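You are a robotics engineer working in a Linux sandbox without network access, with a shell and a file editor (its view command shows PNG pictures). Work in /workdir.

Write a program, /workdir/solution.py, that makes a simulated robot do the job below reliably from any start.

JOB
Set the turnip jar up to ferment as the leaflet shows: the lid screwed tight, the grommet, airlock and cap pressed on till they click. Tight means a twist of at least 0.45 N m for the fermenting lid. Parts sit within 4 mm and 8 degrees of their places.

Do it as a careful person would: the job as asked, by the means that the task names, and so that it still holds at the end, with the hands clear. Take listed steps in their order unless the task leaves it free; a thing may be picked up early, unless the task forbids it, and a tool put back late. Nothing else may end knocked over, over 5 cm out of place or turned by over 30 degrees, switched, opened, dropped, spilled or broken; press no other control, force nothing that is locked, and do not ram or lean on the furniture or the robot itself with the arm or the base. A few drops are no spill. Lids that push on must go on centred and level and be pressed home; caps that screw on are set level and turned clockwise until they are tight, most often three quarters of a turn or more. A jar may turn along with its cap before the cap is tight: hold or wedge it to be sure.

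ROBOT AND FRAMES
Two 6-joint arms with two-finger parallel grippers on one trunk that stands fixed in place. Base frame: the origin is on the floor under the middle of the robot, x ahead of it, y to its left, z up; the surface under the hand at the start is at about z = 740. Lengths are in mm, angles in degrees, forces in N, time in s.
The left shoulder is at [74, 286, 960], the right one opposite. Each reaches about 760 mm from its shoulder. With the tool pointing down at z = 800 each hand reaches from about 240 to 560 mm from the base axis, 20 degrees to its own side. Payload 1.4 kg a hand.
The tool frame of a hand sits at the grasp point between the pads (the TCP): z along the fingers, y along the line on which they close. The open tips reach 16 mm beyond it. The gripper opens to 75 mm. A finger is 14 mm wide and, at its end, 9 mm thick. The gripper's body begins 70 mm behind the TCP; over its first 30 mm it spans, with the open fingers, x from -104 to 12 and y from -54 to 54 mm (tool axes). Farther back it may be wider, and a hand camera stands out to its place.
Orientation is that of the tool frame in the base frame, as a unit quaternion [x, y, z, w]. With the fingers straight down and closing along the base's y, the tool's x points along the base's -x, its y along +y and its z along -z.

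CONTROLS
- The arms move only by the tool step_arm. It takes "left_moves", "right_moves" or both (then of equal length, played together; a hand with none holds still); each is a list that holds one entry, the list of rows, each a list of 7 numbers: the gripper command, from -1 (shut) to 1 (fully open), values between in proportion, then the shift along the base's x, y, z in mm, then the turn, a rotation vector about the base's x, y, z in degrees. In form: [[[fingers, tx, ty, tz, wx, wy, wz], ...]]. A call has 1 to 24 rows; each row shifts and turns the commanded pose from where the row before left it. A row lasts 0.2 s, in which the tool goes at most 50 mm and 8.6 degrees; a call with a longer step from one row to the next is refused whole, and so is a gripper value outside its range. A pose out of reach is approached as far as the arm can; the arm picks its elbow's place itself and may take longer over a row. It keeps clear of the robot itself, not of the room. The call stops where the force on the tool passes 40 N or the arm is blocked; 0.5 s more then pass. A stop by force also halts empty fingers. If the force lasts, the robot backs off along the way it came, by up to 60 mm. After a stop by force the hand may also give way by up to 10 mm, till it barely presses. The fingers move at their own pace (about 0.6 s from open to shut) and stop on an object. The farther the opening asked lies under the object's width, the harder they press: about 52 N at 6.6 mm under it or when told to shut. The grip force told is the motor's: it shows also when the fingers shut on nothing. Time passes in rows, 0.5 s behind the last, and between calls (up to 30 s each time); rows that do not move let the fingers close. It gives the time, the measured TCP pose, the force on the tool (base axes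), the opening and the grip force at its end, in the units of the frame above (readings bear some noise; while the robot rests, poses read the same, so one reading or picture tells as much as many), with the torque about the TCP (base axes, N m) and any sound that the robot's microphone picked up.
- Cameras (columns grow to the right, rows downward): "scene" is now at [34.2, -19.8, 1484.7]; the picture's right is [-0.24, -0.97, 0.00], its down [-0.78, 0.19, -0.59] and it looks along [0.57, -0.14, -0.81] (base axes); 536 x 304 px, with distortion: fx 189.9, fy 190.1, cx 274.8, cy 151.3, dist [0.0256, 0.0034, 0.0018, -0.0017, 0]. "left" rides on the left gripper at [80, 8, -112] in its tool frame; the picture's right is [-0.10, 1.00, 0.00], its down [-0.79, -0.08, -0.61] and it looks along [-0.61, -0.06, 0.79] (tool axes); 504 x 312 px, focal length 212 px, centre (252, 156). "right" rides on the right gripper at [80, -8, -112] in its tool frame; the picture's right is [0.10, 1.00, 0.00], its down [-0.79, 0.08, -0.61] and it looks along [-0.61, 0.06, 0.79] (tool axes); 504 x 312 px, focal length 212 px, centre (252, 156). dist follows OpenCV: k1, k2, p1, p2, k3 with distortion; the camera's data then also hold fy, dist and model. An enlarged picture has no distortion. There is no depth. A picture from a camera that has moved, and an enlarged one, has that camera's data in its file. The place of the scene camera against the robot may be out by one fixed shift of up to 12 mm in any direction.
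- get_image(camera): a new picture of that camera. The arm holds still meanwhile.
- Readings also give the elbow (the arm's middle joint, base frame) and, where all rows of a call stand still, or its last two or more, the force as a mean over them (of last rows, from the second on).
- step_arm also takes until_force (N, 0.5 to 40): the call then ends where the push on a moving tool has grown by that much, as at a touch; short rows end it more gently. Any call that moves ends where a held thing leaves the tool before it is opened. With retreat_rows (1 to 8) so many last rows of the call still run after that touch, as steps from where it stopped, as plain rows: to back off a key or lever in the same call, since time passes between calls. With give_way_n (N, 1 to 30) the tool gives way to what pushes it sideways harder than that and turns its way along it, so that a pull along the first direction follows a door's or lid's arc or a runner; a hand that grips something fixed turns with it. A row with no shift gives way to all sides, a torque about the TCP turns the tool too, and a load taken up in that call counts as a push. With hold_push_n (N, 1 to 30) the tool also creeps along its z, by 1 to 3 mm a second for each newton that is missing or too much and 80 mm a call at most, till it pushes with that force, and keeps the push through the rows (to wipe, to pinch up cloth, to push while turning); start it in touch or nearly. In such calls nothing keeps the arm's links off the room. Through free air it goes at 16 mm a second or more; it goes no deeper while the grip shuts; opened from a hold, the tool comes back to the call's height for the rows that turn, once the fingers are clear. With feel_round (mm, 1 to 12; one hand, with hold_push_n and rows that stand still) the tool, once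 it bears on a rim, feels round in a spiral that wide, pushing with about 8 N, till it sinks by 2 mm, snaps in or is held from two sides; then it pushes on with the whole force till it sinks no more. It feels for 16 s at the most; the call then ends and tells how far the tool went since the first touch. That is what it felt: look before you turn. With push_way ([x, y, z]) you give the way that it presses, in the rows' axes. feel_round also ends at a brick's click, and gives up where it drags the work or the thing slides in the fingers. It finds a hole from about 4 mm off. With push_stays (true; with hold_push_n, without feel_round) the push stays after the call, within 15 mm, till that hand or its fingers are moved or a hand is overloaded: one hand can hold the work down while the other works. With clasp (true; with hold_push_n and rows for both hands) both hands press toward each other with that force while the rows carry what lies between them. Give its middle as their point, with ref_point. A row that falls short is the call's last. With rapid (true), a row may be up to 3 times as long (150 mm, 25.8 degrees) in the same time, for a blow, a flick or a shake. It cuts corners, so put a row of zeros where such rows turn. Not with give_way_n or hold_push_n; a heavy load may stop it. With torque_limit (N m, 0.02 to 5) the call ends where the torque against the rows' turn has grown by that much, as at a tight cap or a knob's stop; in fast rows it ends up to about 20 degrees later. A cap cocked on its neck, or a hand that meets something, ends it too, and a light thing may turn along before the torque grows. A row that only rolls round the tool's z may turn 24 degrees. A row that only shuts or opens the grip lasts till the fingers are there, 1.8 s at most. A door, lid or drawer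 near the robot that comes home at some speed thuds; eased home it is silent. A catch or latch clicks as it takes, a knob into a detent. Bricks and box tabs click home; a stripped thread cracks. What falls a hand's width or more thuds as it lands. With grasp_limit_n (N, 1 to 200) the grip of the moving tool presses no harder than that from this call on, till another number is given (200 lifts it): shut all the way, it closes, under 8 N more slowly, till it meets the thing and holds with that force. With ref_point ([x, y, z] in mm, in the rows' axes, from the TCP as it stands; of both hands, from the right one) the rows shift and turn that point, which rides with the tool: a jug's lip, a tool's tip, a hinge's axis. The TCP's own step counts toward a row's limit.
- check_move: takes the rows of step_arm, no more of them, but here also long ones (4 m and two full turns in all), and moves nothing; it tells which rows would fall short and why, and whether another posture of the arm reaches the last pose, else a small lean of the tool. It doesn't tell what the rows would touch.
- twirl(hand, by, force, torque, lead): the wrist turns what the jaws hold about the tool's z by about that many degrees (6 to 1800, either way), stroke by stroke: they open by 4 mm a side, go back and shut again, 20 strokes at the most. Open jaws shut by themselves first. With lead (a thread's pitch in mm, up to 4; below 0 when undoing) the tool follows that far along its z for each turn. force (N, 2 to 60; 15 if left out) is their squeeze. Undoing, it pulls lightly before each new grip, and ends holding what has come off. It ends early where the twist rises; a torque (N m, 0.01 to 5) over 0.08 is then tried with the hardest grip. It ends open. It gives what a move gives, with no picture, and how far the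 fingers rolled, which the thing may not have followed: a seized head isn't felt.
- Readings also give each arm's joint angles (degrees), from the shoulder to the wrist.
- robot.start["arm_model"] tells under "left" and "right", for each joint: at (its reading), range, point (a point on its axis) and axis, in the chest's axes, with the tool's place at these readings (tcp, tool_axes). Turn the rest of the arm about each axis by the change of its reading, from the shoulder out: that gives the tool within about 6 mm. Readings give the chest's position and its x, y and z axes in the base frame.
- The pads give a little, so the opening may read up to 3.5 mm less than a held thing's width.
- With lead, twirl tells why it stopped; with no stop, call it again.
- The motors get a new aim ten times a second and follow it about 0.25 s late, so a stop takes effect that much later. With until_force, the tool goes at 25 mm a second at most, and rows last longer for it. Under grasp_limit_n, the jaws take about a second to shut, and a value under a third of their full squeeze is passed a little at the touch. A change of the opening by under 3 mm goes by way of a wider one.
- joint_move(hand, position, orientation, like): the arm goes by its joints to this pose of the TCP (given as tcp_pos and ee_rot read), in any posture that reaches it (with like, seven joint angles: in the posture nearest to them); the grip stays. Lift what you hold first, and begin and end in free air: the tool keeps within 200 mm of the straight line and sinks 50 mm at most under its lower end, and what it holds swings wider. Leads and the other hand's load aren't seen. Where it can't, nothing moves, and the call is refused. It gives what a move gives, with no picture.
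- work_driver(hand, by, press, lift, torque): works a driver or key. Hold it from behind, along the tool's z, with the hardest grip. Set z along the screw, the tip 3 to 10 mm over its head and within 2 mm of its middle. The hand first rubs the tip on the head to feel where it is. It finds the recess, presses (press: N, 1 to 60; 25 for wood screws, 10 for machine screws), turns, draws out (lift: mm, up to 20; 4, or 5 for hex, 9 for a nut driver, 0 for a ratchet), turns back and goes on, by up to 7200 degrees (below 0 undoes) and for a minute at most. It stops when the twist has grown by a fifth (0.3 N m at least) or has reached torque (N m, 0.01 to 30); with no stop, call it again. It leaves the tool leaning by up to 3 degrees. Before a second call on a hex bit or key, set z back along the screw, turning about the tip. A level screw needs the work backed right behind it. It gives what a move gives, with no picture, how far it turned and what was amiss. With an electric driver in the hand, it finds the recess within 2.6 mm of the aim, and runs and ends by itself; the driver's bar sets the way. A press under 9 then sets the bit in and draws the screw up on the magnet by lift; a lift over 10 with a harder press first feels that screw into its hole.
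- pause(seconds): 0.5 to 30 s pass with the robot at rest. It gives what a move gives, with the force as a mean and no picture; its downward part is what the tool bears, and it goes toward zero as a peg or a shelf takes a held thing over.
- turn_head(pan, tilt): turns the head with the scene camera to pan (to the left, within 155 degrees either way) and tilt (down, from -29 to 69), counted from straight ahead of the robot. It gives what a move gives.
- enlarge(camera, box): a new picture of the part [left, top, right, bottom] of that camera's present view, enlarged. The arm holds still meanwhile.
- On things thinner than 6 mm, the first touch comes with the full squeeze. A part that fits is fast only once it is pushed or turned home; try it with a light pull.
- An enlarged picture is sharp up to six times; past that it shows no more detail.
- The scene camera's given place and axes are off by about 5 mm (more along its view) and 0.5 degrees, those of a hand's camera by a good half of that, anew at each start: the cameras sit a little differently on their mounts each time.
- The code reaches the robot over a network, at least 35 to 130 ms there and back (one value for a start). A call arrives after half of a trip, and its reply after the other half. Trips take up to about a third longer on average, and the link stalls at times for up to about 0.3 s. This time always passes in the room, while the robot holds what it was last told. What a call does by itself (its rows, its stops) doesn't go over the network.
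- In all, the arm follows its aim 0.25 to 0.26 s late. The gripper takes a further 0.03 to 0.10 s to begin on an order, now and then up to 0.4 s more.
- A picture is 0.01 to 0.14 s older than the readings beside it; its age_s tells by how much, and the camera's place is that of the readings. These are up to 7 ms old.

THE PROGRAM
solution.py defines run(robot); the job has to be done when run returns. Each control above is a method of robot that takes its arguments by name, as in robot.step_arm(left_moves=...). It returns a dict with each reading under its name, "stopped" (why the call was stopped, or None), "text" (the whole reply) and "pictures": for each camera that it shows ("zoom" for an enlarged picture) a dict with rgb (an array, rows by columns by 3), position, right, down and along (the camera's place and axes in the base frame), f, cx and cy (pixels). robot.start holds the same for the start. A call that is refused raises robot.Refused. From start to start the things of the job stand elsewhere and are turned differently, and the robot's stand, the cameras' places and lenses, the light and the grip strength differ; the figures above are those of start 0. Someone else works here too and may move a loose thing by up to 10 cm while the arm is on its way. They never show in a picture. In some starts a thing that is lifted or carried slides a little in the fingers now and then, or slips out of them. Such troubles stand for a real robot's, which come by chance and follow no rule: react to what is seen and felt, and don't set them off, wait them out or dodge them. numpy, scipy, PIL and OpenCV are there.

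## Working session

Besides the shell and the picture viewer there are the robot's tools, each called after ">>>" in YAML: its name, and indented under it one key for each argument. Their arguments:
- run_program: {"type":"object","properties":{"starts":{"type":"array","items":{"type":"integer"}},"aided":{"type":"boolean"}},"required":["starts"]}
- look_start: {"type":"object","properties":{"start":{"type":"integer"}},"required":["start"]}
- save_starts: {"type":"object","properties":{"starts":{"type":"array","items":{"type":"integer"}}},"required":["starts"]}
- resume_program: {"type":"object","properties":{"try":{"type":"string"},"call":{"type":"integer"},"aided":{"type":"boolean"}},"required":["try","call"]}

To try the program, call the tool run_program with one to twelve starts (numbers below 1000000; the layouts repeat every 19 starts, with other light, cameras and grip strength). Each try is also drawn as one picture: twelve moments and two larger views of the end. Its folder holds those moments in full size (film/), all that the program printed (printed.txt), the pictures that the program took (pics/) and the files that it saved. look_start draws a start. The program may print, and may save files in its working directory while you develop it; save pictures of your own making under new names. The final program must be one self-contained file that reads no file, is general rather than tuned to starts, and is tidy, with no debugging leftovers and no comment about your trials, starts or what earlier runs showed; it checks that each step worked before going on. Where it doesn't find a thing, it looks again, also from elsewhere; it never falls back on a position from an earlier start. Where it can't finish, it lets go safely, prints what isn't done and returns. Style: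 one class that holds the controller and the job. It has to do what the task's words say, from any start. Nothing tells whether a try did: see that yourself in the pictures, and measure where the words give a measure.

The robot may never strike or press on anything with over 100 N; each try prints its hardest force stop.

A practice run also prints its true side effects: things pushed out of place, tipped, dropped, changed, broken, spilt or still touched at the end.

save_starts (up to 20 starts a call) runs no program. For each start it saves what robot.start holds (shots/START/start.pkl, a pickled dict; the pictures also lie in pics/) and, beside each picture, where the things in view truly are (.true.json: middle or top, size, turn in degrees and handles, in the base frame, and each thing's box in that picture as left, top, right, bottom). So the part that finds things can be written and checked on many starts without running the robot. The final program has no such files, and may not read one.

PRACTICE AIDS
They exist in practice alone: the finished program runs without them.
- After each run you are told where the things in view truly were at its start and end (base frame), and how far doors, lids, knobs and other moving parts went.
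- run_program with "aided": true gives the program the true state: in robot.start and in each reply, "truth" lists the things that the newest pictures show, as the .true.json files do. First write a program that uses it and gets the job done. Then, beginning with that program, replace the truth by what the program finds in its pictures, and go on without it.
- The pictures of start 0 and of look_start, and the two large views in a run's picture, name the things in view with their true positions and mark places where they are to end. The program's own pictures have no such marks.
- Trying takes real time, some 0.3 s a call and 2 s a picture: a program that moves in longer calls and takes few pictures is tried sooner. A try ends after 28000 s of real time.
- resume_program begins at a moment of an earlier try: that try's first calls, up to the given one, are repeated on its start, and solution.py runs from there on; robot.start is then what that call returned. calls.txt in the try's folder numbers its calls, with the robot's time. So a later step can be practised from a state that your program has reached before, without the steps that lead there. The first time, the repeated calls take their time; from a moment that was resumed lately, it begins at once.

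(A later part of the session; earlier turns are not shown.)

```bash
cd /workdir && sed -n 1,330p src/50_job.py
```

```text
# ---------------------------------------------------------------- the controller and the job

class Fermenter:
    """Sets the turnip jar up to ferment. A step that goes wrong raises RuntimeError and is tried again."""

    def __init__(self, robot):
        self.robot, self.now = robot, dict(robot.start)
        self.arms = {hand: Data(aim=self.joints(hand), gap=75.0, friction=FRICTION, load=None, parked=True)
                     for hand in SIDES}
        self.cameras = {name: Data(error=NO_ERROR, shift=np.zeros(3), colour=None, lens=None,
                                   home=self.joints(name) if name in SIDES else None) for name in (*SIDES, 'scene')}
        self.sightings, self.things, self.fitted, self.boards, self.missed = [], [], [], [], []
        self.jar = self.handle = self.leaflet = self.edge = self.rack = None
        self.calibrated, self.centred, self.tight = [], False, False
        self.to_run_down, self.heard = THREAD, ''

    # ------------------------------------------------------------ readings and motion

    def call(self, control, **arguments):
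        reply = getattr(self.robot, control)(**arguments)
        self.now.update(reply)
        self.heard += str(reply.get('heard') or '')
        return reply

    def reading(self, hand):
        return np.array(self.now[hand + '_tcp_pos']), Rotation.from_quat(self.now[hand + '_ee_rot']).as_matrix()

    def joints(self, hand):
        """The joint angles, reckoned from the tool's reading, which is finer than their own."""
        read = np.array(self.now[hand + '_joint angles'])[[0, 1, 3, 4, 5, 6]]
        reckoned = inverse(hand, *self.reading(hand))
        return reckoned if abs(reckoned - read).max() < 1 else read

    def tool(self, hand):
        """Where the tool truly is."""
        return forward(hand, self.joints(hand), self.cameras[hand].error)

    def gap(self, hand):
        return self.now[hand + '_finger_gap']

    def solve(self, hand, at, axes):
        joints = inverse(hand, at, axes, self.cameras[hand].error)
        if not ((joints > JOINT_LOW + 1) & (joints < JOINT_HIGH - 1)).all():
            raise RuntimeError(f'the {hand} arm does not reach there')
        return joints

    def play(self, hand, path, gaps=None, bearing=False):
        """Tell an arm these joint angles, one to a row. It may be stopped only if it is meant to bear on something."""
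        arm, rows = self.arms[hand], []
        places = forward(hand, np.vstack([arm.aim, path]))
        shifts = np.diff(places.at, axis=0)
        turns = turn_of(places.axes[1:] @ np.swapaxes(places.axes[:-1], 1, 2))
        for shift, turned, gap in zip(shifts, turns, [arm.gap] * len(path) if gaps is None else gaps):
            count = int(max(norm(shift) / 49, norm(turned) / 8.4)) + 1
            rows += [[float(x) for x in (gap / 37.5 - 1, *shift / count, *turned / count)]] * count
            arm.gap = gap
        for first in range(0, len(rows), 24):
            stopped = self.call('step_arm', **{hand + '_moves': [rows[first:first + 24]]})['stopped']
            if stopped:
                arm.aim = self.joints(hand)
                if bearing and 'blocked' in stopped:
                    return
                raise RuntimeError(f'the {hand} arm stopped: {stopped}')
        arm.aim = np.array(path[-1])

    def sweep(self, hand, corners, pace=1.0):
        """Move through these postures, starting and ending softly."""
        corners = np.vstack([self.arms[hand].aim, corners])
        steps = np.diff(corners, axis=0)
        ways = np.linalg.norm(np.diff(forward(hand, corners).at, axis=0), axis=1)
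        rows = np.maximum.reduce([ways / 28, abs(steps).max(1) / 5, abs(steps[:, 1:4].sum(1)) / 5]) / pace + 1e-3
        marks = np.append(0, np.cumsum(rows))
        count = int(np.ceil(marks[-1])) + 2
        speeds = np.minimum(np.minimum(np.arange(count), np.arange(count)[::-1]) + 1, 3)
        times = np.cumsum(speeds) / speeds.sum() * marks[-1]
        self.play(hand, np.array([np.interp(times, marks, joint) for joint in corners.T]).T)

    def friction(self, hand, joints):
        """Half the band (degrees) in which each joint sticks; it is wider the farther the arm reaches."""
        reach = np.hypot(*(forward(hand, joints).at[:2] - [60, 300 * SIDES[hand]]))
        return self.arms[hand].friction * (1 + np.array([0, 0.0016, 0.0006, 0.0006, 0, 0]) * (reach - 480))

    def tremble(self, hand, path, fading=8, strength=1.3):
        """A path with a tremor on it that keeps the joints from sticking, and that fades out at its end."""
        path = np.vstack([path, np.repeat(path[-1:], fading + 1, axis=0)])
        sizes = np.concatenate([np.full(len(path) - fading - 1, strength), np.linspace(strength, 0.7, fading), [0]])
        wave = np.where((np.arange(len(path)) + 1) // 2 % 2, -1.0, 1.0) * sizes
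        return path + np.outer(wave, SHAKE * self.friction(hand, path[-1]))

    def line(self, hand, at, axes, step):
        """Postures along the straight line from the tool's aim to a pose."""
        here = forward(hand, self.arms[hand].aim, self.cameras[hand].error)
        turned = turn_of(axes @ here.axes.T)
        count = int(max(norm(at - here.at), 3 * norm(turned)) / step) + 1
        shares = np.arange(1, count + 1) / count
        return self.solve(hand, here.at + np.outer(shares, at - here.at),
                          np.array([turn(share * turned) @ here.axes for share in shares]))

    def ease(self, hand, at, axes, step=3.5, within=np.inf, free=True):
        """Bring the tool to a pose exactly. In free air the aim is then tied to where the arm came to rest."""
        for _ in range(3):
            self.play(hand, self.tremble(hand, self.line(hand, at, axes, step)))
            if free:
                self.arms[hand].aim = self.joints(hand)
            if norm((self.tool(hand).at - at) * [1, 1, 0.5]) < within:
                break

    def shift(self, hand, by, pace=1.0):
        """Move the tool straight, by as much of this shift as the arm can."""
        here = forward(hand, self.arms[hand].aim, self.cameras[hand].error)
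        path = inverse(hand, here.at + np.outer(np.arange(1, 9) / 8, by), here.axes, self.cameras[hand].error)
        reached = ((path > JOINT_LOW + 1) & (path < JOINT_HIGH - 1)).all(1) & (path[:, 2] > 18)
        if reached[0]:
            self.sweep(hand, path[np.cumprod(reached) > 0], pace)

    def open(self, hand, gap):
        arm = self.arms[hand]
        if abs(arm.gap - min(gap, 75)) > 0.5:
            self.play(hand, [arm.aim] * 3, [min(gap, 75)] * 3)
        arm.load = None

    def shut(self, hand, width):
        """Close the fingers gently on something of this width, then with their whole force."""
        arm = self.arms[hand]
        gaps = [*np.arange(arm.gap - 6, max(width - 4, 1), -6), 0, 0, 0]
        self.play(hand, [arm.aim] * len(gaps), gaps)
        if not width - 5 < self.gap(hand) < width + 3:
            raise RuntimeError(f"the fingers shut to {self.gap(hand)} mm, not on {width:.0f}")

    # ------------------------------------------------------------ keeping clear

    def ground(self, points):
        """Height of the table, a board or the gasket's rack under these points."""
        height = np.full(np.shape(points)[:-1], TABLE)
        for board in self.boards:
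            height[(abs((points - board.at) @ board.axes)[..., :2] < [130, 120]).all(-1)] = TABLE + BOARD
        if self.rack is not None:
            height[np.linalg.norm((points - self.rack)[..., :2], axis=-1) < 47] = TABLE + 2 * BOARD
        return height

    def furniture(self):
        """All that stands still: the robot's stand, the table, the boards and the leaflet."""
        found = [block((0, 0, 565), (165, 700, 300)), block((500, -760, 900), (700, 130, 600))]
        found.append(block(((self.edge or 200) + 500, 0, TABLE - 50), (500, 900, 50)))
        found += [block(board.at, (130, 120, BOARD), board.axes) for board in self.boards]
        if self.boards:
            grey = self.boards[1]
            found += [block(grey.at + grey.axes @ [*spot, BOARD], size) for spot, *size in PEGS]
        if self.rack is not None:
            found.append(block([*self.rack[:2], TABLE + BOARD], (47, BOARD)))
        if self.leaflet is not None:
            sheet = self.leaflet.axes @ about(1, LEAFLET_LEAN)
            found.append(block(self.leaflet.at + sheet @ [25, 0, 150], (30, 215, 160), sheet))
        return found

    def obstacles(self, hand, *but):
        """What an arm must keep clear of, but for these things."""
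        found = self.furniture() + [block((100, -440 * SIDES[hand], 1200), (240, 195, 340))]
        if not self.arms[OTHER[hand]].parked:
            found += arm_blocks(self.tool(OTHER[hand]))
        for thing in self.things + self.fitted[3:] + [self.jar]:
            if thing is not None and all(thing is not other for other in but):
                found += blocks_of(thing.name, thing)
        if self.handle is not None and all(other != 'handle' for other in but if isinstance(other, str)):
            found.append(handle_block(self.jar, self.handle))
        return found

    def room(self, hand, postures):
        """For each posture, the least room around the arm and what it holds."""
        arm = self.arms[hand]
        balls = hand_balls(max(arm.gap, self.gap(hand)))
        if arm.load:
            rings = ring_points(arm.load.name, arm.load)[::2]
            balls = np.vstack([balls, np.column_stack([rings, np.ones(len(rings))])])
        return clearances(forward(hand, postures, self.cameras[hand].error), balls, self.obstacles(hand)).min(1)

    def travel(self, hand, goal):
        """Go to a posture by the shortest way that keeps well clear of everything."""
        error, start = self.cameras[hand].error, self.arms[hand].aim
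        ends = forward(hand, np.array([start, goal]), error)
        if abs(goal - start).max() < 0.5:
            return

        def detours(k):
            inward = -unit((ends.at[k] - [60, 300 * SIDES[hand], 0]) * [1, 1, 0])
            ways = [up * UP + back * inward for up in (40, 90, 150, 220) for back in (0, 60, 130)]
            postures = inverse(hand, ends.at[k] + ways, ends.axes[k], error)
            return [[]] + [[posture] for posture in postures[np.isfinite(strain(postures))]]

        def shortfall(route):
            postures = np.vstack([np.linspace(a, b, int(abs(b - a).max() / 1.5) + 2) for a, b in zip(route, route[1:])])
            room, at = self.room(hand, postures), forward(hand, postures, error).at
            near_ends = [room[k] - 1 + 0.2 * np.linalg.norm(at - at[k], axis=1) for k in (0, -1)]
            return (np.minimum(np.minimum(*near_ends), 24) - room).max()

        high = [[], *([inverse(hand, [60, 300 * SIDES[hand], 1080] + 330 * level(heading), tool(heading, 35))]
                      for heading in SIDES[hand] * np.array([-45, -15, 15]))]
        routes = [np.array([start, *a, *b, *c, goal]) for a, b, c in itertools.product(detours(0), high, detours(1))]
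        routes.sort(key=lambda route: np.linalg.norm(np.diff(route, axis=0) * [1, 1, 0.7, 0.5, 0.4, 0.3], axis=1).sum())
        tried = []
        for route in routes[:30] + routes[30::4]:
            tried.append((shortfall(route), route))
            if tried[-1][0] <= 0:
                break
        lack, route = min(tried, key=lambda pair: pair[0])
        if lack > 10:
            raise RuntimeError(f'no clear way for the {hand} arm')
        self.arms[hand].parked = False
        self.sweep(hand, route[1:], 0.8 if self.arms[hand].load else 1.1)

    def park(self, hand):
        side = SIDES[hand]
        self.travel(hand, inverse(hand, np.array([290, 375 * side, 1100]), tool(12 * side, 35)))
        self.arms[hand].parked = True

    # ------------------------------------------------------------ looking

    def base_of(self, name):
        camera = self.cameras[name]
        return camera_base(name, camera, self.joints(name) if name in SIDES else None, camera.error)

    def snap(self, name, points=None):
        """A picture, enlarged around these points if any, with its camera given in the frame that it rides on."""
        camera = self.cameras[name]
        if points is None:
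            picture = dict(self.call('get_image', camera=name)['pictures'][name])
        else:
            base, size = self.base_of(name), camera.lens.size
            pixels = project(camera.lens, (points - base.at) @ base.axes).clip(0, size)
            half = size * np.clip((np.ptp(pixels, axis=0) / size).max(), 1 / 6, 1) / 2
            middle = np.clip((pixels.min(0) + pixels.max(0)) / 2, half, size - half)
            box = [float(x) for x in (*(middle - half), *(middle + half))]
            picture = dict(self.call('enlarge', camera=name, box=box)['pictures']['zoom'])
        if camera.home is None:
            camera.home = np.array(picture['position'], float)
        at, axes = self.reading(name) if name in SIDES else (camera.home, np.eye(3))
        picture['position'] = (picture['position'] - at) @ axes + camera.shift
        for key in ('right', 'down', 'along'):
            picture[key] = picture[key] @ axes
        if points is None:
            camera.colour = table_colour_in(picture['rgb']) if camera.colour is None else camera.colour
            camera.lens = lens_of(picture)
        return picture

    def look(self, name, points=None):
        """A view of the room, with the fingers masked."""
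        view, base = make_view(self.snap(name, points), self.cameras[name].colour), self.base_of(name)
        if name in SIDES:
            hide_hand(view, self.gap(name))
        view.eye, view.axes = base.at + base.axes @ view.eye, view.axes @ base.axes.T
        return view

    def shows(self, name, points):
        """The share of these points that lie in a camera's field, clear of its fingers."""
        lens, base = self.cameras[name].lens, self.base_of(name)
        lens = Data(**vars(lens), hidden=np.zeros(lens.size[::-1], np.float32))
        hide_hand(lens, self.gap(name))
        return in_sight(lens, project(lens, (points - base.at) @ base.axes)).mean()

    def others(self, but=None):
        """Names and poses of what may hide a thing."""
        found = [(thing.name, thing) for thing in self.things + self.fitted if thing is not but]
        if self.jar is not None and but is not self.jar:
            found.append(stacked(['jar', 'turnips'], self.jar)[1])
        for hand, arm in self.arms.items():
            if arm.load and arm.load is not but:
                found.append((arm.load.name, self.load_pose(hand)))
        return found

    def new_thing(self, name, seen):
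        """A thing at rest, with the height that its middle should have and the doubt about that."""
        tilt, height = min(rest_poses(name), key=lambda rest: abs(rest[0] - angle(seen.axis, UP)))
        rim = ring_points(name, seen, 5.0)
        under = self.ground(rim[rim[:, 2] < rim[:, 2].min() + 0.3 * height + 2])
        flat = np.ptp(under) < 1 and abs(tilt - angle(seen.axis, UP)) < 9
        thing = Data(name=name, at=seen.at, axis=seen.axis, height=under.mean() + height, doubt=0.7 if flat else 5.0,
                     upright=flat and tilt == 0, sure=name != 'bell')
        if name == 'jar':
            thing.height, thing.doubt, thing.upright = TABLE + height, 0.7, True
        elif on_jar(seen):
            thing.height, thing.doubt, thing.upright = seen.at[2], 20.0, False
        return thing

    def note(self, name, view, seen, thing):
        """Keep a sighting, to tell the camera's error from."""
        base, far = self.base_of(name), norm(seen.at - view.eye)
        across = 0.5 + 0.0015 * far if name in SIDES else 1.5
        along = far * (0.006 + 0.2 / SHAPES[thing.name].radius * far / 200 if name in SIDES else 0.2)
        lean = np.hypot(np.sqrt(np.trace(seen.spread[3:, 3:])), np.radians(0.6))
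        self.sightings.append(Data(
            camera=name, joints=self.joints(name) if name in SIDES else np.zeros(6), thing=thing,
            at=(seen.at - base.at) @ base.axes, axis=seen.axis @ base.axes,
            weights=frame(seen.at - view.eye).T / np.array([[across], [across], [along]]),
            upright=(name in SIDES and thing.upright) / lean))

    def survey(self):
        """Look over the table with the scene camera, and bring the map of it up to date."""
        for hand in SIDES:
            self.park(hand)
        areas = [(x, y, 150, 200) for x in (560, 310) for y in (0, 370, -370)] + [(790, y, 130, 330) for y in (290, -290)]
        base, pictures = self.base_of('scene'), []
        for x, y, deep, wide in areas:
            picture = self.snap('scene', np.array([(x + a, y + b, TABLE) for a in (-deep, deep) for b in (-wide, wide)]))
            picture['position'] = base.at + picture['position']
            pictures.append(dict(picture, **{key: base.axes @ picture[key] for key in ('right', 'down', 'along')}))
        top = top_view(pictures, self.cameras['scene'].colour)
        self.leaflet, self.edge = find_leaflet(top), table_edge(top)
        self.boards = [find_board(top, white) for white in (True, False)]
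        self.rack = self.boards[0].at + self.boards[0].axes @ [55, -55, 0]
        self.survey_jar(top, allowed_ground(top, self.leaflet, self.edge))
        allowed = self.open_ground(top)
        for name in PARTS:
            self.survey_parts(name, top, allowed)

    def open_ground(self, view):
        """Mask of where a picture may show loose parts."""
        allowed = allowed_ground(view, self.leaflet, self.edge)
        for name, at in stacked(['jar', 'turnips'], self.jar)[1:] + [(part.name, part) for part in self.fitted]:
            fill(view, allowed, ring_points(name, at, 2.0), 0.0)
        return allowed

    def survey_jar(self, top, allowed):
        """Find the jar: where it was, if it is still there, or else by the colour of the turnips."""
        if self.jar is not None:
            seen = fit(['jar', 'turnips'], self.jar, [top], self.others(self.jar), 3.0, 1.0, (5.0, 5.0, 3.0))
            if seen.score > 0.45 and norm((seen.at - self.jar.at)[:2]) < 12:
                heading, plain = find_handle(top, seen)
                self.handle = heading if plain > 0.02 else self.handle
```

```bash
cd /workdir && sed -n 331,640p src/50_job.py
```

```text
                return
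        found = [find_jar(top, pose(spot + (SEATS['jar'] - SEATS['turnips']) * UP), 30.0)
                 for spot in patches('turnips', top, allowed)[:4]]
        found = [fit(['jar', 'turnips'], seen, [top], (), 2.0, 1.0, 1.0) for seen in found]
        seen = max(found, key=lambda each: each.evidence, default=None)
        if seen is None or seen.score < 0.4:
            raise RuntimeError('the jar is not to be seen')
        self.jar = self.jar or seen
        self.move_jar((seen.at - self.jar.at) * [1, 1, 0])
        self.note('scene', top, seen, self.jar)
        self.handle = find_handle(top, seen)[0]

    def move_jar(self, by):
        for part in self.fitted:
            part.at = part.at + by
        self.jar = self.new_thing('jar', pose(self.jar.at + by))

    def survey_parts(self, name, top, allowed):
        """Find the loose parts of one kind. One that is not seen is taken to be hidden where it was."""
        known = [thing for thing in self.things if thing.name == name]
        wanted = ORDER[len(self.fitted):].count(name)
        still = []
        for thing in known:
            seen = fit(name, thing, [top], self.others(thing), 4.0, 5.0, 5.0)
            if seen.evidence > 0.1 and norm(seen.at - thing.at) < 8:
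                still.append(thing)
        if len(still) < wanted:
            for seen in find_part(name, top, allowed, self.ground, [stacked(['jar', 'turnips'], self.jar)[1]]):
                refuted = sum(norm(seen.at - at) < 12 for at in self.missed) > 1
                if len(still) < wanted and not refuted and all(norm(seen.at - thing.at) > 20 for thing in still):
                    still.append(self.new_thing(name, seen))
                    self.note('scene', top, seen, still[-1])
        still += [thing for thing in known if all(norm(thing.at - other.at) > 20 for other in still)]
        self.things = [thing for thing in self.things if thing.name != name] + still[:wanted]

    def missing(self):
        """The kinds of which fewer loose parts are known than are still to be fitted."""
        known = [thing.name for thing in self.things]
        return [name for name in PARTS if known.count(name) < ORDER[len(self.fitted):].count(name)]

    def vantage(self, point, dislike, distances=(150.0, 200.0, 260.0)):
        """Take a hand to where its camera sees a point, along a line of sight that is little disliked."""
        grid = np.meshgrid(np.arange(-110, 111, 10.0), np.arange(-10, 51, 10.0), distances, (0.1, 0.45))
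        heading, tilt, far, up = (each.ravel() for each in grid)
        axes, options = tool(heading, tilt), []
        for hand in SIDES:
            lens = self.cameras[hand].lens
            sight = (axes @ unit(lens.axes[2] - up[:, None] * lens.axes[1])[..., None])[..., 0]
            eye = point - far[:, None] * sight
            postures = inverse(hand, eye - axes @ lens.eye, axes, self.cameras[hand].error)
            cost = strain(postures) + dislike(sight) + far / 100 + self.arms[hand].parked
            if norm((point - self.jar.at)[:2]) > 55:
                line = point + np.linspace(0, 1, 12)[:, None, None] * (eye - point)
                cost += 8 * ramp(distance_to(blocks_of('jar', self.jar), line).min(0), 15, -5)
            reached = np.isfinite(cost)
            if reached.any():
                cost = cost[reached] + 20 * ramp(self.room(hand, postures[reached]), 25, 10)
                options.append((cost.min(), hand, postures[reached][cost.argmin()]))
        cost, hand, posture = min(options, key=lambda option: option[0], default=(np.inf, None, None))
        if cost > 20:
            raise RuntimeError('no hand can look there')
        self.park(OTHER[hand])
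        self.travel(hand, posture)
        return hand

    def seek(self, names):
        """Look for missing parts of these kinds with the hand cameras: behind the jar first, then all over the table."""
        behind = self.jar.at + 105 * unit((self.jar.at - self.cameras['scene'].home) * [1, 1, 0])
        spots = [(*behind[:2], side, 90) for side in (-1, 1)]
        spots += [(x, y, 0, 130) for y in (-110, 110, -320, 320, -500, 500) for x in (self.edge + 110, 590)]
        for x, y, side, reach in spots:
            wanted, spot = [name for name in self.missing() if name in names], np.array([x, y, TABLE + 15])
            if not wanted:
                return
            try:
                hand = self.vantage(spot, lambda sight: 6 * (1 + sight[:, 2]) + 2 * side * sight[:, 1], (230.0, 290.0))
            except RuntimeError:
                continue
            view = self.look(hand, np.array([spot + reach * level(heading) for heading in range(0, 360, 45)]))
            allowed = self.open_ground(view)
            for name in wanted:
                for seen in find_part(name, view, allowed, self.ground, self.others()):
                    apart = all(norm(seen.at - thing.at) > 20 for thing in self.things)
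                    if name in self.missing() and seen.score > 0.55 and apart:
                        self.things.append(self.new_thing(name, seen))

    def calibrate(self, hand):
        """Learn the arm's friction, where its camera sits, and how far it is from its readings."""
        side, camera, arm = SIDES[hand], self.cameras[hand], self.arms[hand]
        bands = []
        for k, (at, heading, tilt) in enumerate((((400, 320, 980), 0, 15), ((450, 170, 1010), -35, 40))):
            posture = inverse(hand, np.array(at) * [1, side, 1], tool(side * heading, tilt))
            self.travel(hand, posture)
            if k == 0:
                self.find_mount(hand)
            rests = []
            for way in (1, -1):
                self.play(hand, posture + np.outer([1.5, 3, 3.5, 2.7, 1.8, 0.9, 0], way * SHAKE))
                rests.append(self.joints(hand))
            bands.append((rests[0] - rests[1]) * SHAKE / 2 / self.friction(hand, posture))
            self.sight_things(hand, 45.0 if k == 0 else 15.0)
        arm.friction = FRICTION * np.clip((sum(bands) + 1) / 3, 0.7, 1.4)
        self.calibrated.append(hand)

    def find_mount(self, hand):
        camera, views, gaps = self.cameras[hand], [], []
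        self.snap(hand)
        for gap in (0, 75):
            self.open(hand, gap)
            here = self.tool(hand)
            corners = np.array([(0, y, z) for y in (-55, 55) for z in (25, -40)])
            views.append(make_view(self.snap(hand, here.at + corners @ here.axes.T), camera.colour))
            gaps.append(self.gap(hand))
        shift, agreeing = camera_shift(views, gaps)
        if agreeing > 50:
            camera.shift = camera.shift + shift
        self.snap(hand)

    def sight_things(self, hand, reach):
        """Look at the things that are in view, the plainest first, and adjust the cameras by each."""
        plain = ['gasket', 'follower', 'cap', 'weight', 'jar', 'lid', 'cup', 'grommet', 'bell']
        for thing in sorted(self.things + [self.jar], key=lambda thing: plain.index(thing.name)):
            if norm(thing.at - self.tool(hand).at) > 450 or self.shows(hand, ring_points(thing.name, thing)) < 0.85:
                continue
            view = self.look(hand, around(thing.name, thing, reach + 8))
            if thing is self.jar:
                seen = find_jar(view, thing, reach, 0.15 * reach, 30.0)
            else:
                guess = search(thing.name, thing, view, reach + 5)[0]
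                seen = fit(thing.name, guess, [view], self.others(thing), 0.1 * reach + 4, 12.0, 30.0)
            if seen.score > 0.5 and seen.seen > 0.6:
                self.note(hand, view, seen, thing)
                adjust(self.cameras, self.sightings)
                reach = max(0.6 * reach, 12.0)

    def inspect(self, hand, thing, anew=True):
        """A close look at a loose part. Returns it as it truly lies."""
        name, others = thing.name, self.others(thing)
        view = self.look(hand, around(name, thing, 18.0 if anew else 6.0))
        guesses = [search(name, thing, view, 20.0)[0] if anew else thing]
        if anew:
            guesses += resting_guesses(name, view.eye, guesses[0].at, float(self.ground(thing.at)))
        seen = best_fit(name, guesses, view, others, 5.0 if anew else 3.0, 6.0)
        seen = fit(name, seen, [view], others, 1.5, 10.0, 10.0)
        if seen.score < 0.45 or seen.seen < 0.3:
            self.forget(thing)
            self.missed.append(thing.at)
            raise RuntimeError(f'the {name} is not where it was seen')
        sure = thing.sure and abs(seen.axis @ thing.axis) > 0.8 and norm(seen.at - thing.at) < 15
        if name == 'bell':
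            closed_end = thing.axis if sure else closed_end_of(seen, view)
            if closed_end is not None:
                seen.axis, sure = seen.axis * np.sign(seen.axis @ closed_end), True
        if norm(seen.at - thing.at) > 8 or angle(seen.axis, thing.axis) > 25:
            self.forget(thing)
            thing = self.new_thing(name, seen)
            self.things.append(thing)
        if anew:
            self.note(hand, view, seen, thing)
            adjust(self.cameras, self.sightings)
            base, last = self.base_of(hand), self.sightings[-1]
            seen = pose(base.at + base.axes @ last.at, base.axes @ last.axis)
        thing.at, thing.axis, thing.sure = seen.at, seen.axis, sure or name != 'bell'
        if thing.doubt < 1 and abs(thing.at[2] - thing.height) < 4:
            sight = thing.at - view.eye
            thing.at = thing.at + 0.6 * sight * (thing.height - thing.at[2]) / min(sight[2], -60)
        if thing.upright and angle(thing.axis, UP) < 4:
            thing.axis = UP
        return thing

    def forget(self, thing):
        self.things = [other for other in self.things if other is not thing]

    def load_pose(self, hand):
        here, load = self.tool(hand), self.arms[hand].load
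        return pose(here.at + here.axes @ load.at, here.axes @ load.axis)

    def check_load(self, hand):
        """See how the part now sits in the fingers."""
        load, here, guess = self.arms[hand].load, self.tool(hand), self.load_pose(hand)
        if self.gap(hand) < PARTS[load.name].width - 6:
            raise RuntimeError(f'the {load.name} has slipped out')
        view, others = self.look(hand, around(load.name, guess, 8.0)), self.others(load)
        play = here.axes @ np.diag(np.square([4.0, 0.7, 4.0])) @ here.axes.T
        seen = fit(load.name, guess, [view], others, 3.0, 8.0, play)
        if seen.score < 0.6:
            pad = here.at + here.axes @ PAD
            for pivot in (turn(degrees * here.axes[:, 1]) for degrees in (0, -15, 15, -35, 35)):
                start = pose(pad + pivot @ (guess.at - pad), pivot @ guess.axis)
                start.at += here.axes @ ((search(load.name, start, view, 10.0)[0].at - start.at) @ here.axes * [1, 0, 1])
                other = fit(load.name, start, [view], others, 4.0, 10.0, play)
                seen = other if other.evidence > seen.evidence + 0.06 else seen
        if seen.score < 0.45:
            raise RuntimeError(f'the {load.name} is not to be seen in the fingers')
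        load.at, load.axis = (seen.at - here.at) @ here.axes, seen.axis @ here.axes

    # ------------------------------------------------------------ planning grips

    def grips(self, name, at, but=None, fitting=False):
        """Cost of each way to hold a part at a pose (by hand, hold and tilt), and the best heading for it."""
        part, ways = PARTS[name], holds(name)
        costs = np.full((2, len(ways), len(TILTS), len(HEADINGS)), np.inf)
        tilts, headings = np.meshgrid(TILTS, HEADINGS, indexing='ij')
        for (h, hand), (k, hold) in itertools.product(enumerate(SIDES), enumerate(ways)):
            error = self.cameras[hand].error
            place, axes = grip_on(at, hold, headings, tilts)
            usable = (axes[..., 2, 2] < (0.05 if fitting else -0.25)) & (abs(axes[..., 2, 1]) < 0.4)
            place, axes = place[usable], axes[usable]
            if not len(place):
                continue
            rise = part.meet + 14 - part.stop if fitting else rise_over(name, at, hold) + 8
            postures = inverse(hand, place, axes, error)
            cost = (strain(postures) + strain(inverse(hand, place + rise * UP, axes, error))) / 2
            cost += 8 * axes[:, 2, 1] ** 2 + 3 * (fitting and hold[0] != ways[0][0])
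            reached = np.isfinite(cost)
            if reached.any():
                room = clearances(forward(hand, postures[reached], error), hand_balls(min(part.width + 16, 75)),
                                  self.obstacles(hand, but))
                room[:, :4] = 3 * room[:, :4] + 14
                room = room[:, 16 if on_jar(at) else 0:].min(1)
                cost[reached] += np.where(room > 2, 3 * ramp(room, 18, 2) ** 2, np.inf)
            costs[h, k][usable] = cost
        if fitting:
            costs += (((TILTS - 30) / 25) ** 2).clip(0, 4)[:, None] + 8 * (TILTS[:, None] > part.tilt)
        return Data(cost=costs.min(-1), heading=HEADINGS[costs.argmin(-1)], all=costs)

    def free_spots(self, name, but):
        """Some flat, open places at which a part can be put down."""
        radius = max(SHAPES[name].radius, SHAPES[name].height / 2)
        grid = np.array([(x, y, 0) for x in np.arange(self.edge + radius + 22, 600, 12.0) for y in range(-420, 421, 12)])
        heights = self.ground(grid[:, None] + [(radius + 16) * level(heading) for heading in range(0, 360, 30)])
        grid[:, 2] = heights.max(1)
        raised = [each for each in self.obstacles('left', but) if len(each.half) == 2 or each.half[0] < 100]
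        room = distance_to(raised, grid + 10 * UP) - radius
        good = (np.ptp(heights, axis=1) < 1) & (room > 18)
        grid, room = grid[good], room[good]
        wishes = [(self.edge + 50, 0), (self.edge + 50, 170), (self.edge + 50, -170), (420, 290), (420, -290), (460, 0)]
        best = {int(np.argmin(np.linalg.norm(grid[:, :2] - wish, axis=1) + 3 * np.maximum(60 - room, 0))) for wish in wishes}
        return [grid[k] for k in sorted(best)]

    def stopovers(self, name, but):
        """Ways to put a part down so as to grip it anew: the pose to let go in, and the costs of both grips."""
        found = []
        for spot in self.free_spots(name, but):
            for tilt, height in rest_poses(name):
                for heading in range(0, 360, 45) if 0 < tilt < 180 else [0]:
                    rest = pose(spot + height * UP, about(2, heading) @ about(1, tilt) @ UP)
                    again = self.grips(name, rest, but)
                    risk = 6.0 if name == 'cup' and tilt == 0 else 0.0 if tilt == 0 else 1.0
                    found.append(Data(at=rest, put=again, again=again, risk=risk))
                    for way in range(0, 360, 90) if tilt == 0 and PARTS[name].lean else ():
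                        leaning = pose(spot, about(2, way) @ about(1, PARTS[name].lean) @ UP)
                        leaning.at[2] += spot[2] - ring_points(name, leaning)[:, 2].min()
                        found.append(Data(at=leaning, put=self.grips(name, leaning, but), again=again, risk=2.0))
        return found

    def choose(self, name, costs, but=None):
        """Of the grips that have these costs, the best for taking a part to the jar, by way of stopovers if need be."""
        seat = self.seat(name)
        seat.at = seat.at + PARTS[name].stop * UP
        there = self.grips(name, seat, but, fitting=True)
        onward, stopovers = [there.cost], []
        if (costs + there.cost).min() > 6.5:
            stopovers = self.stopovers(name, but)
            for _ in range(3):
                least = np.min(onward, axis=0)
                onward = [there.cost] + [7 + stop.risk + stop.put.cost + (stop.again.cost + least).min()
                                         for stop in stopovers]
        total = costs + np.array(onward)
        if not np.isfinite(total.min()):
            raise RuntimeError(f'no way to bring the {name} to the jar')
        goal, *grip = np.unravel_index(total.argmin(), total.shape)
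        grip, stop = tuple(grip), stopovers[goal - 1] if goal else Data(at=seat, put=there)
        hold, tilt = holds(name)[grip[1]], TILTS[grip[2]]
        return Data(grip=grip, hand=list(SIDES)[grip[0]], hold=hold, tilt=tilt, stopover=stop.at if goal else None,
                    cost=total.min(), axes_there=grip_on(stop.at, hold, stop.put.heading[grip], tilt)[1])

    def plan(self, thing, near=None):
        """How to grip a loose part; a hand that is near it already is preferred as it stands."""
        costs = self.grips(thing.name, thing, thing).all
        if near:
            agree = (frame(thing.axis) @ tool(*np.meshgrid(HEADINGS, TILTS)) * self.tool(near).axes).sum((-1, -2))
            costs[list(SIDES).index(near)] += np.minimum(2 * (3 - agree), 1.0) - 1.5
        plan = self.choose(thing.name, costs.min(-1), thing)
        plan.axes = grip_on(thing, plan.hold, HEADINGS[costs[plan.grip].argmin()], plan.tilt)[1]
        return plan

    def plan_onward(self, hand):
        """Where to take the part that a hand holds, as it sits in the fingers."""
        load = self.arms[hand].load
        ways = np.array(holds(load.name))
        costs = np.full((2, len(ways), len(TILTS)), np.inf)
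        hold = np.linalg.norm(ways - [(PAD - load.at) @ load.axis, -load.at[1]], axis=1).argmin()
        off = abs(wrap(TILTS - heading_of(-load.axis[[2, 0]])))
        costs[list(SIDES).index(hand), hold, off < 8] = off[off < 8] / 3
        return self.choose(load.name, costs)
```

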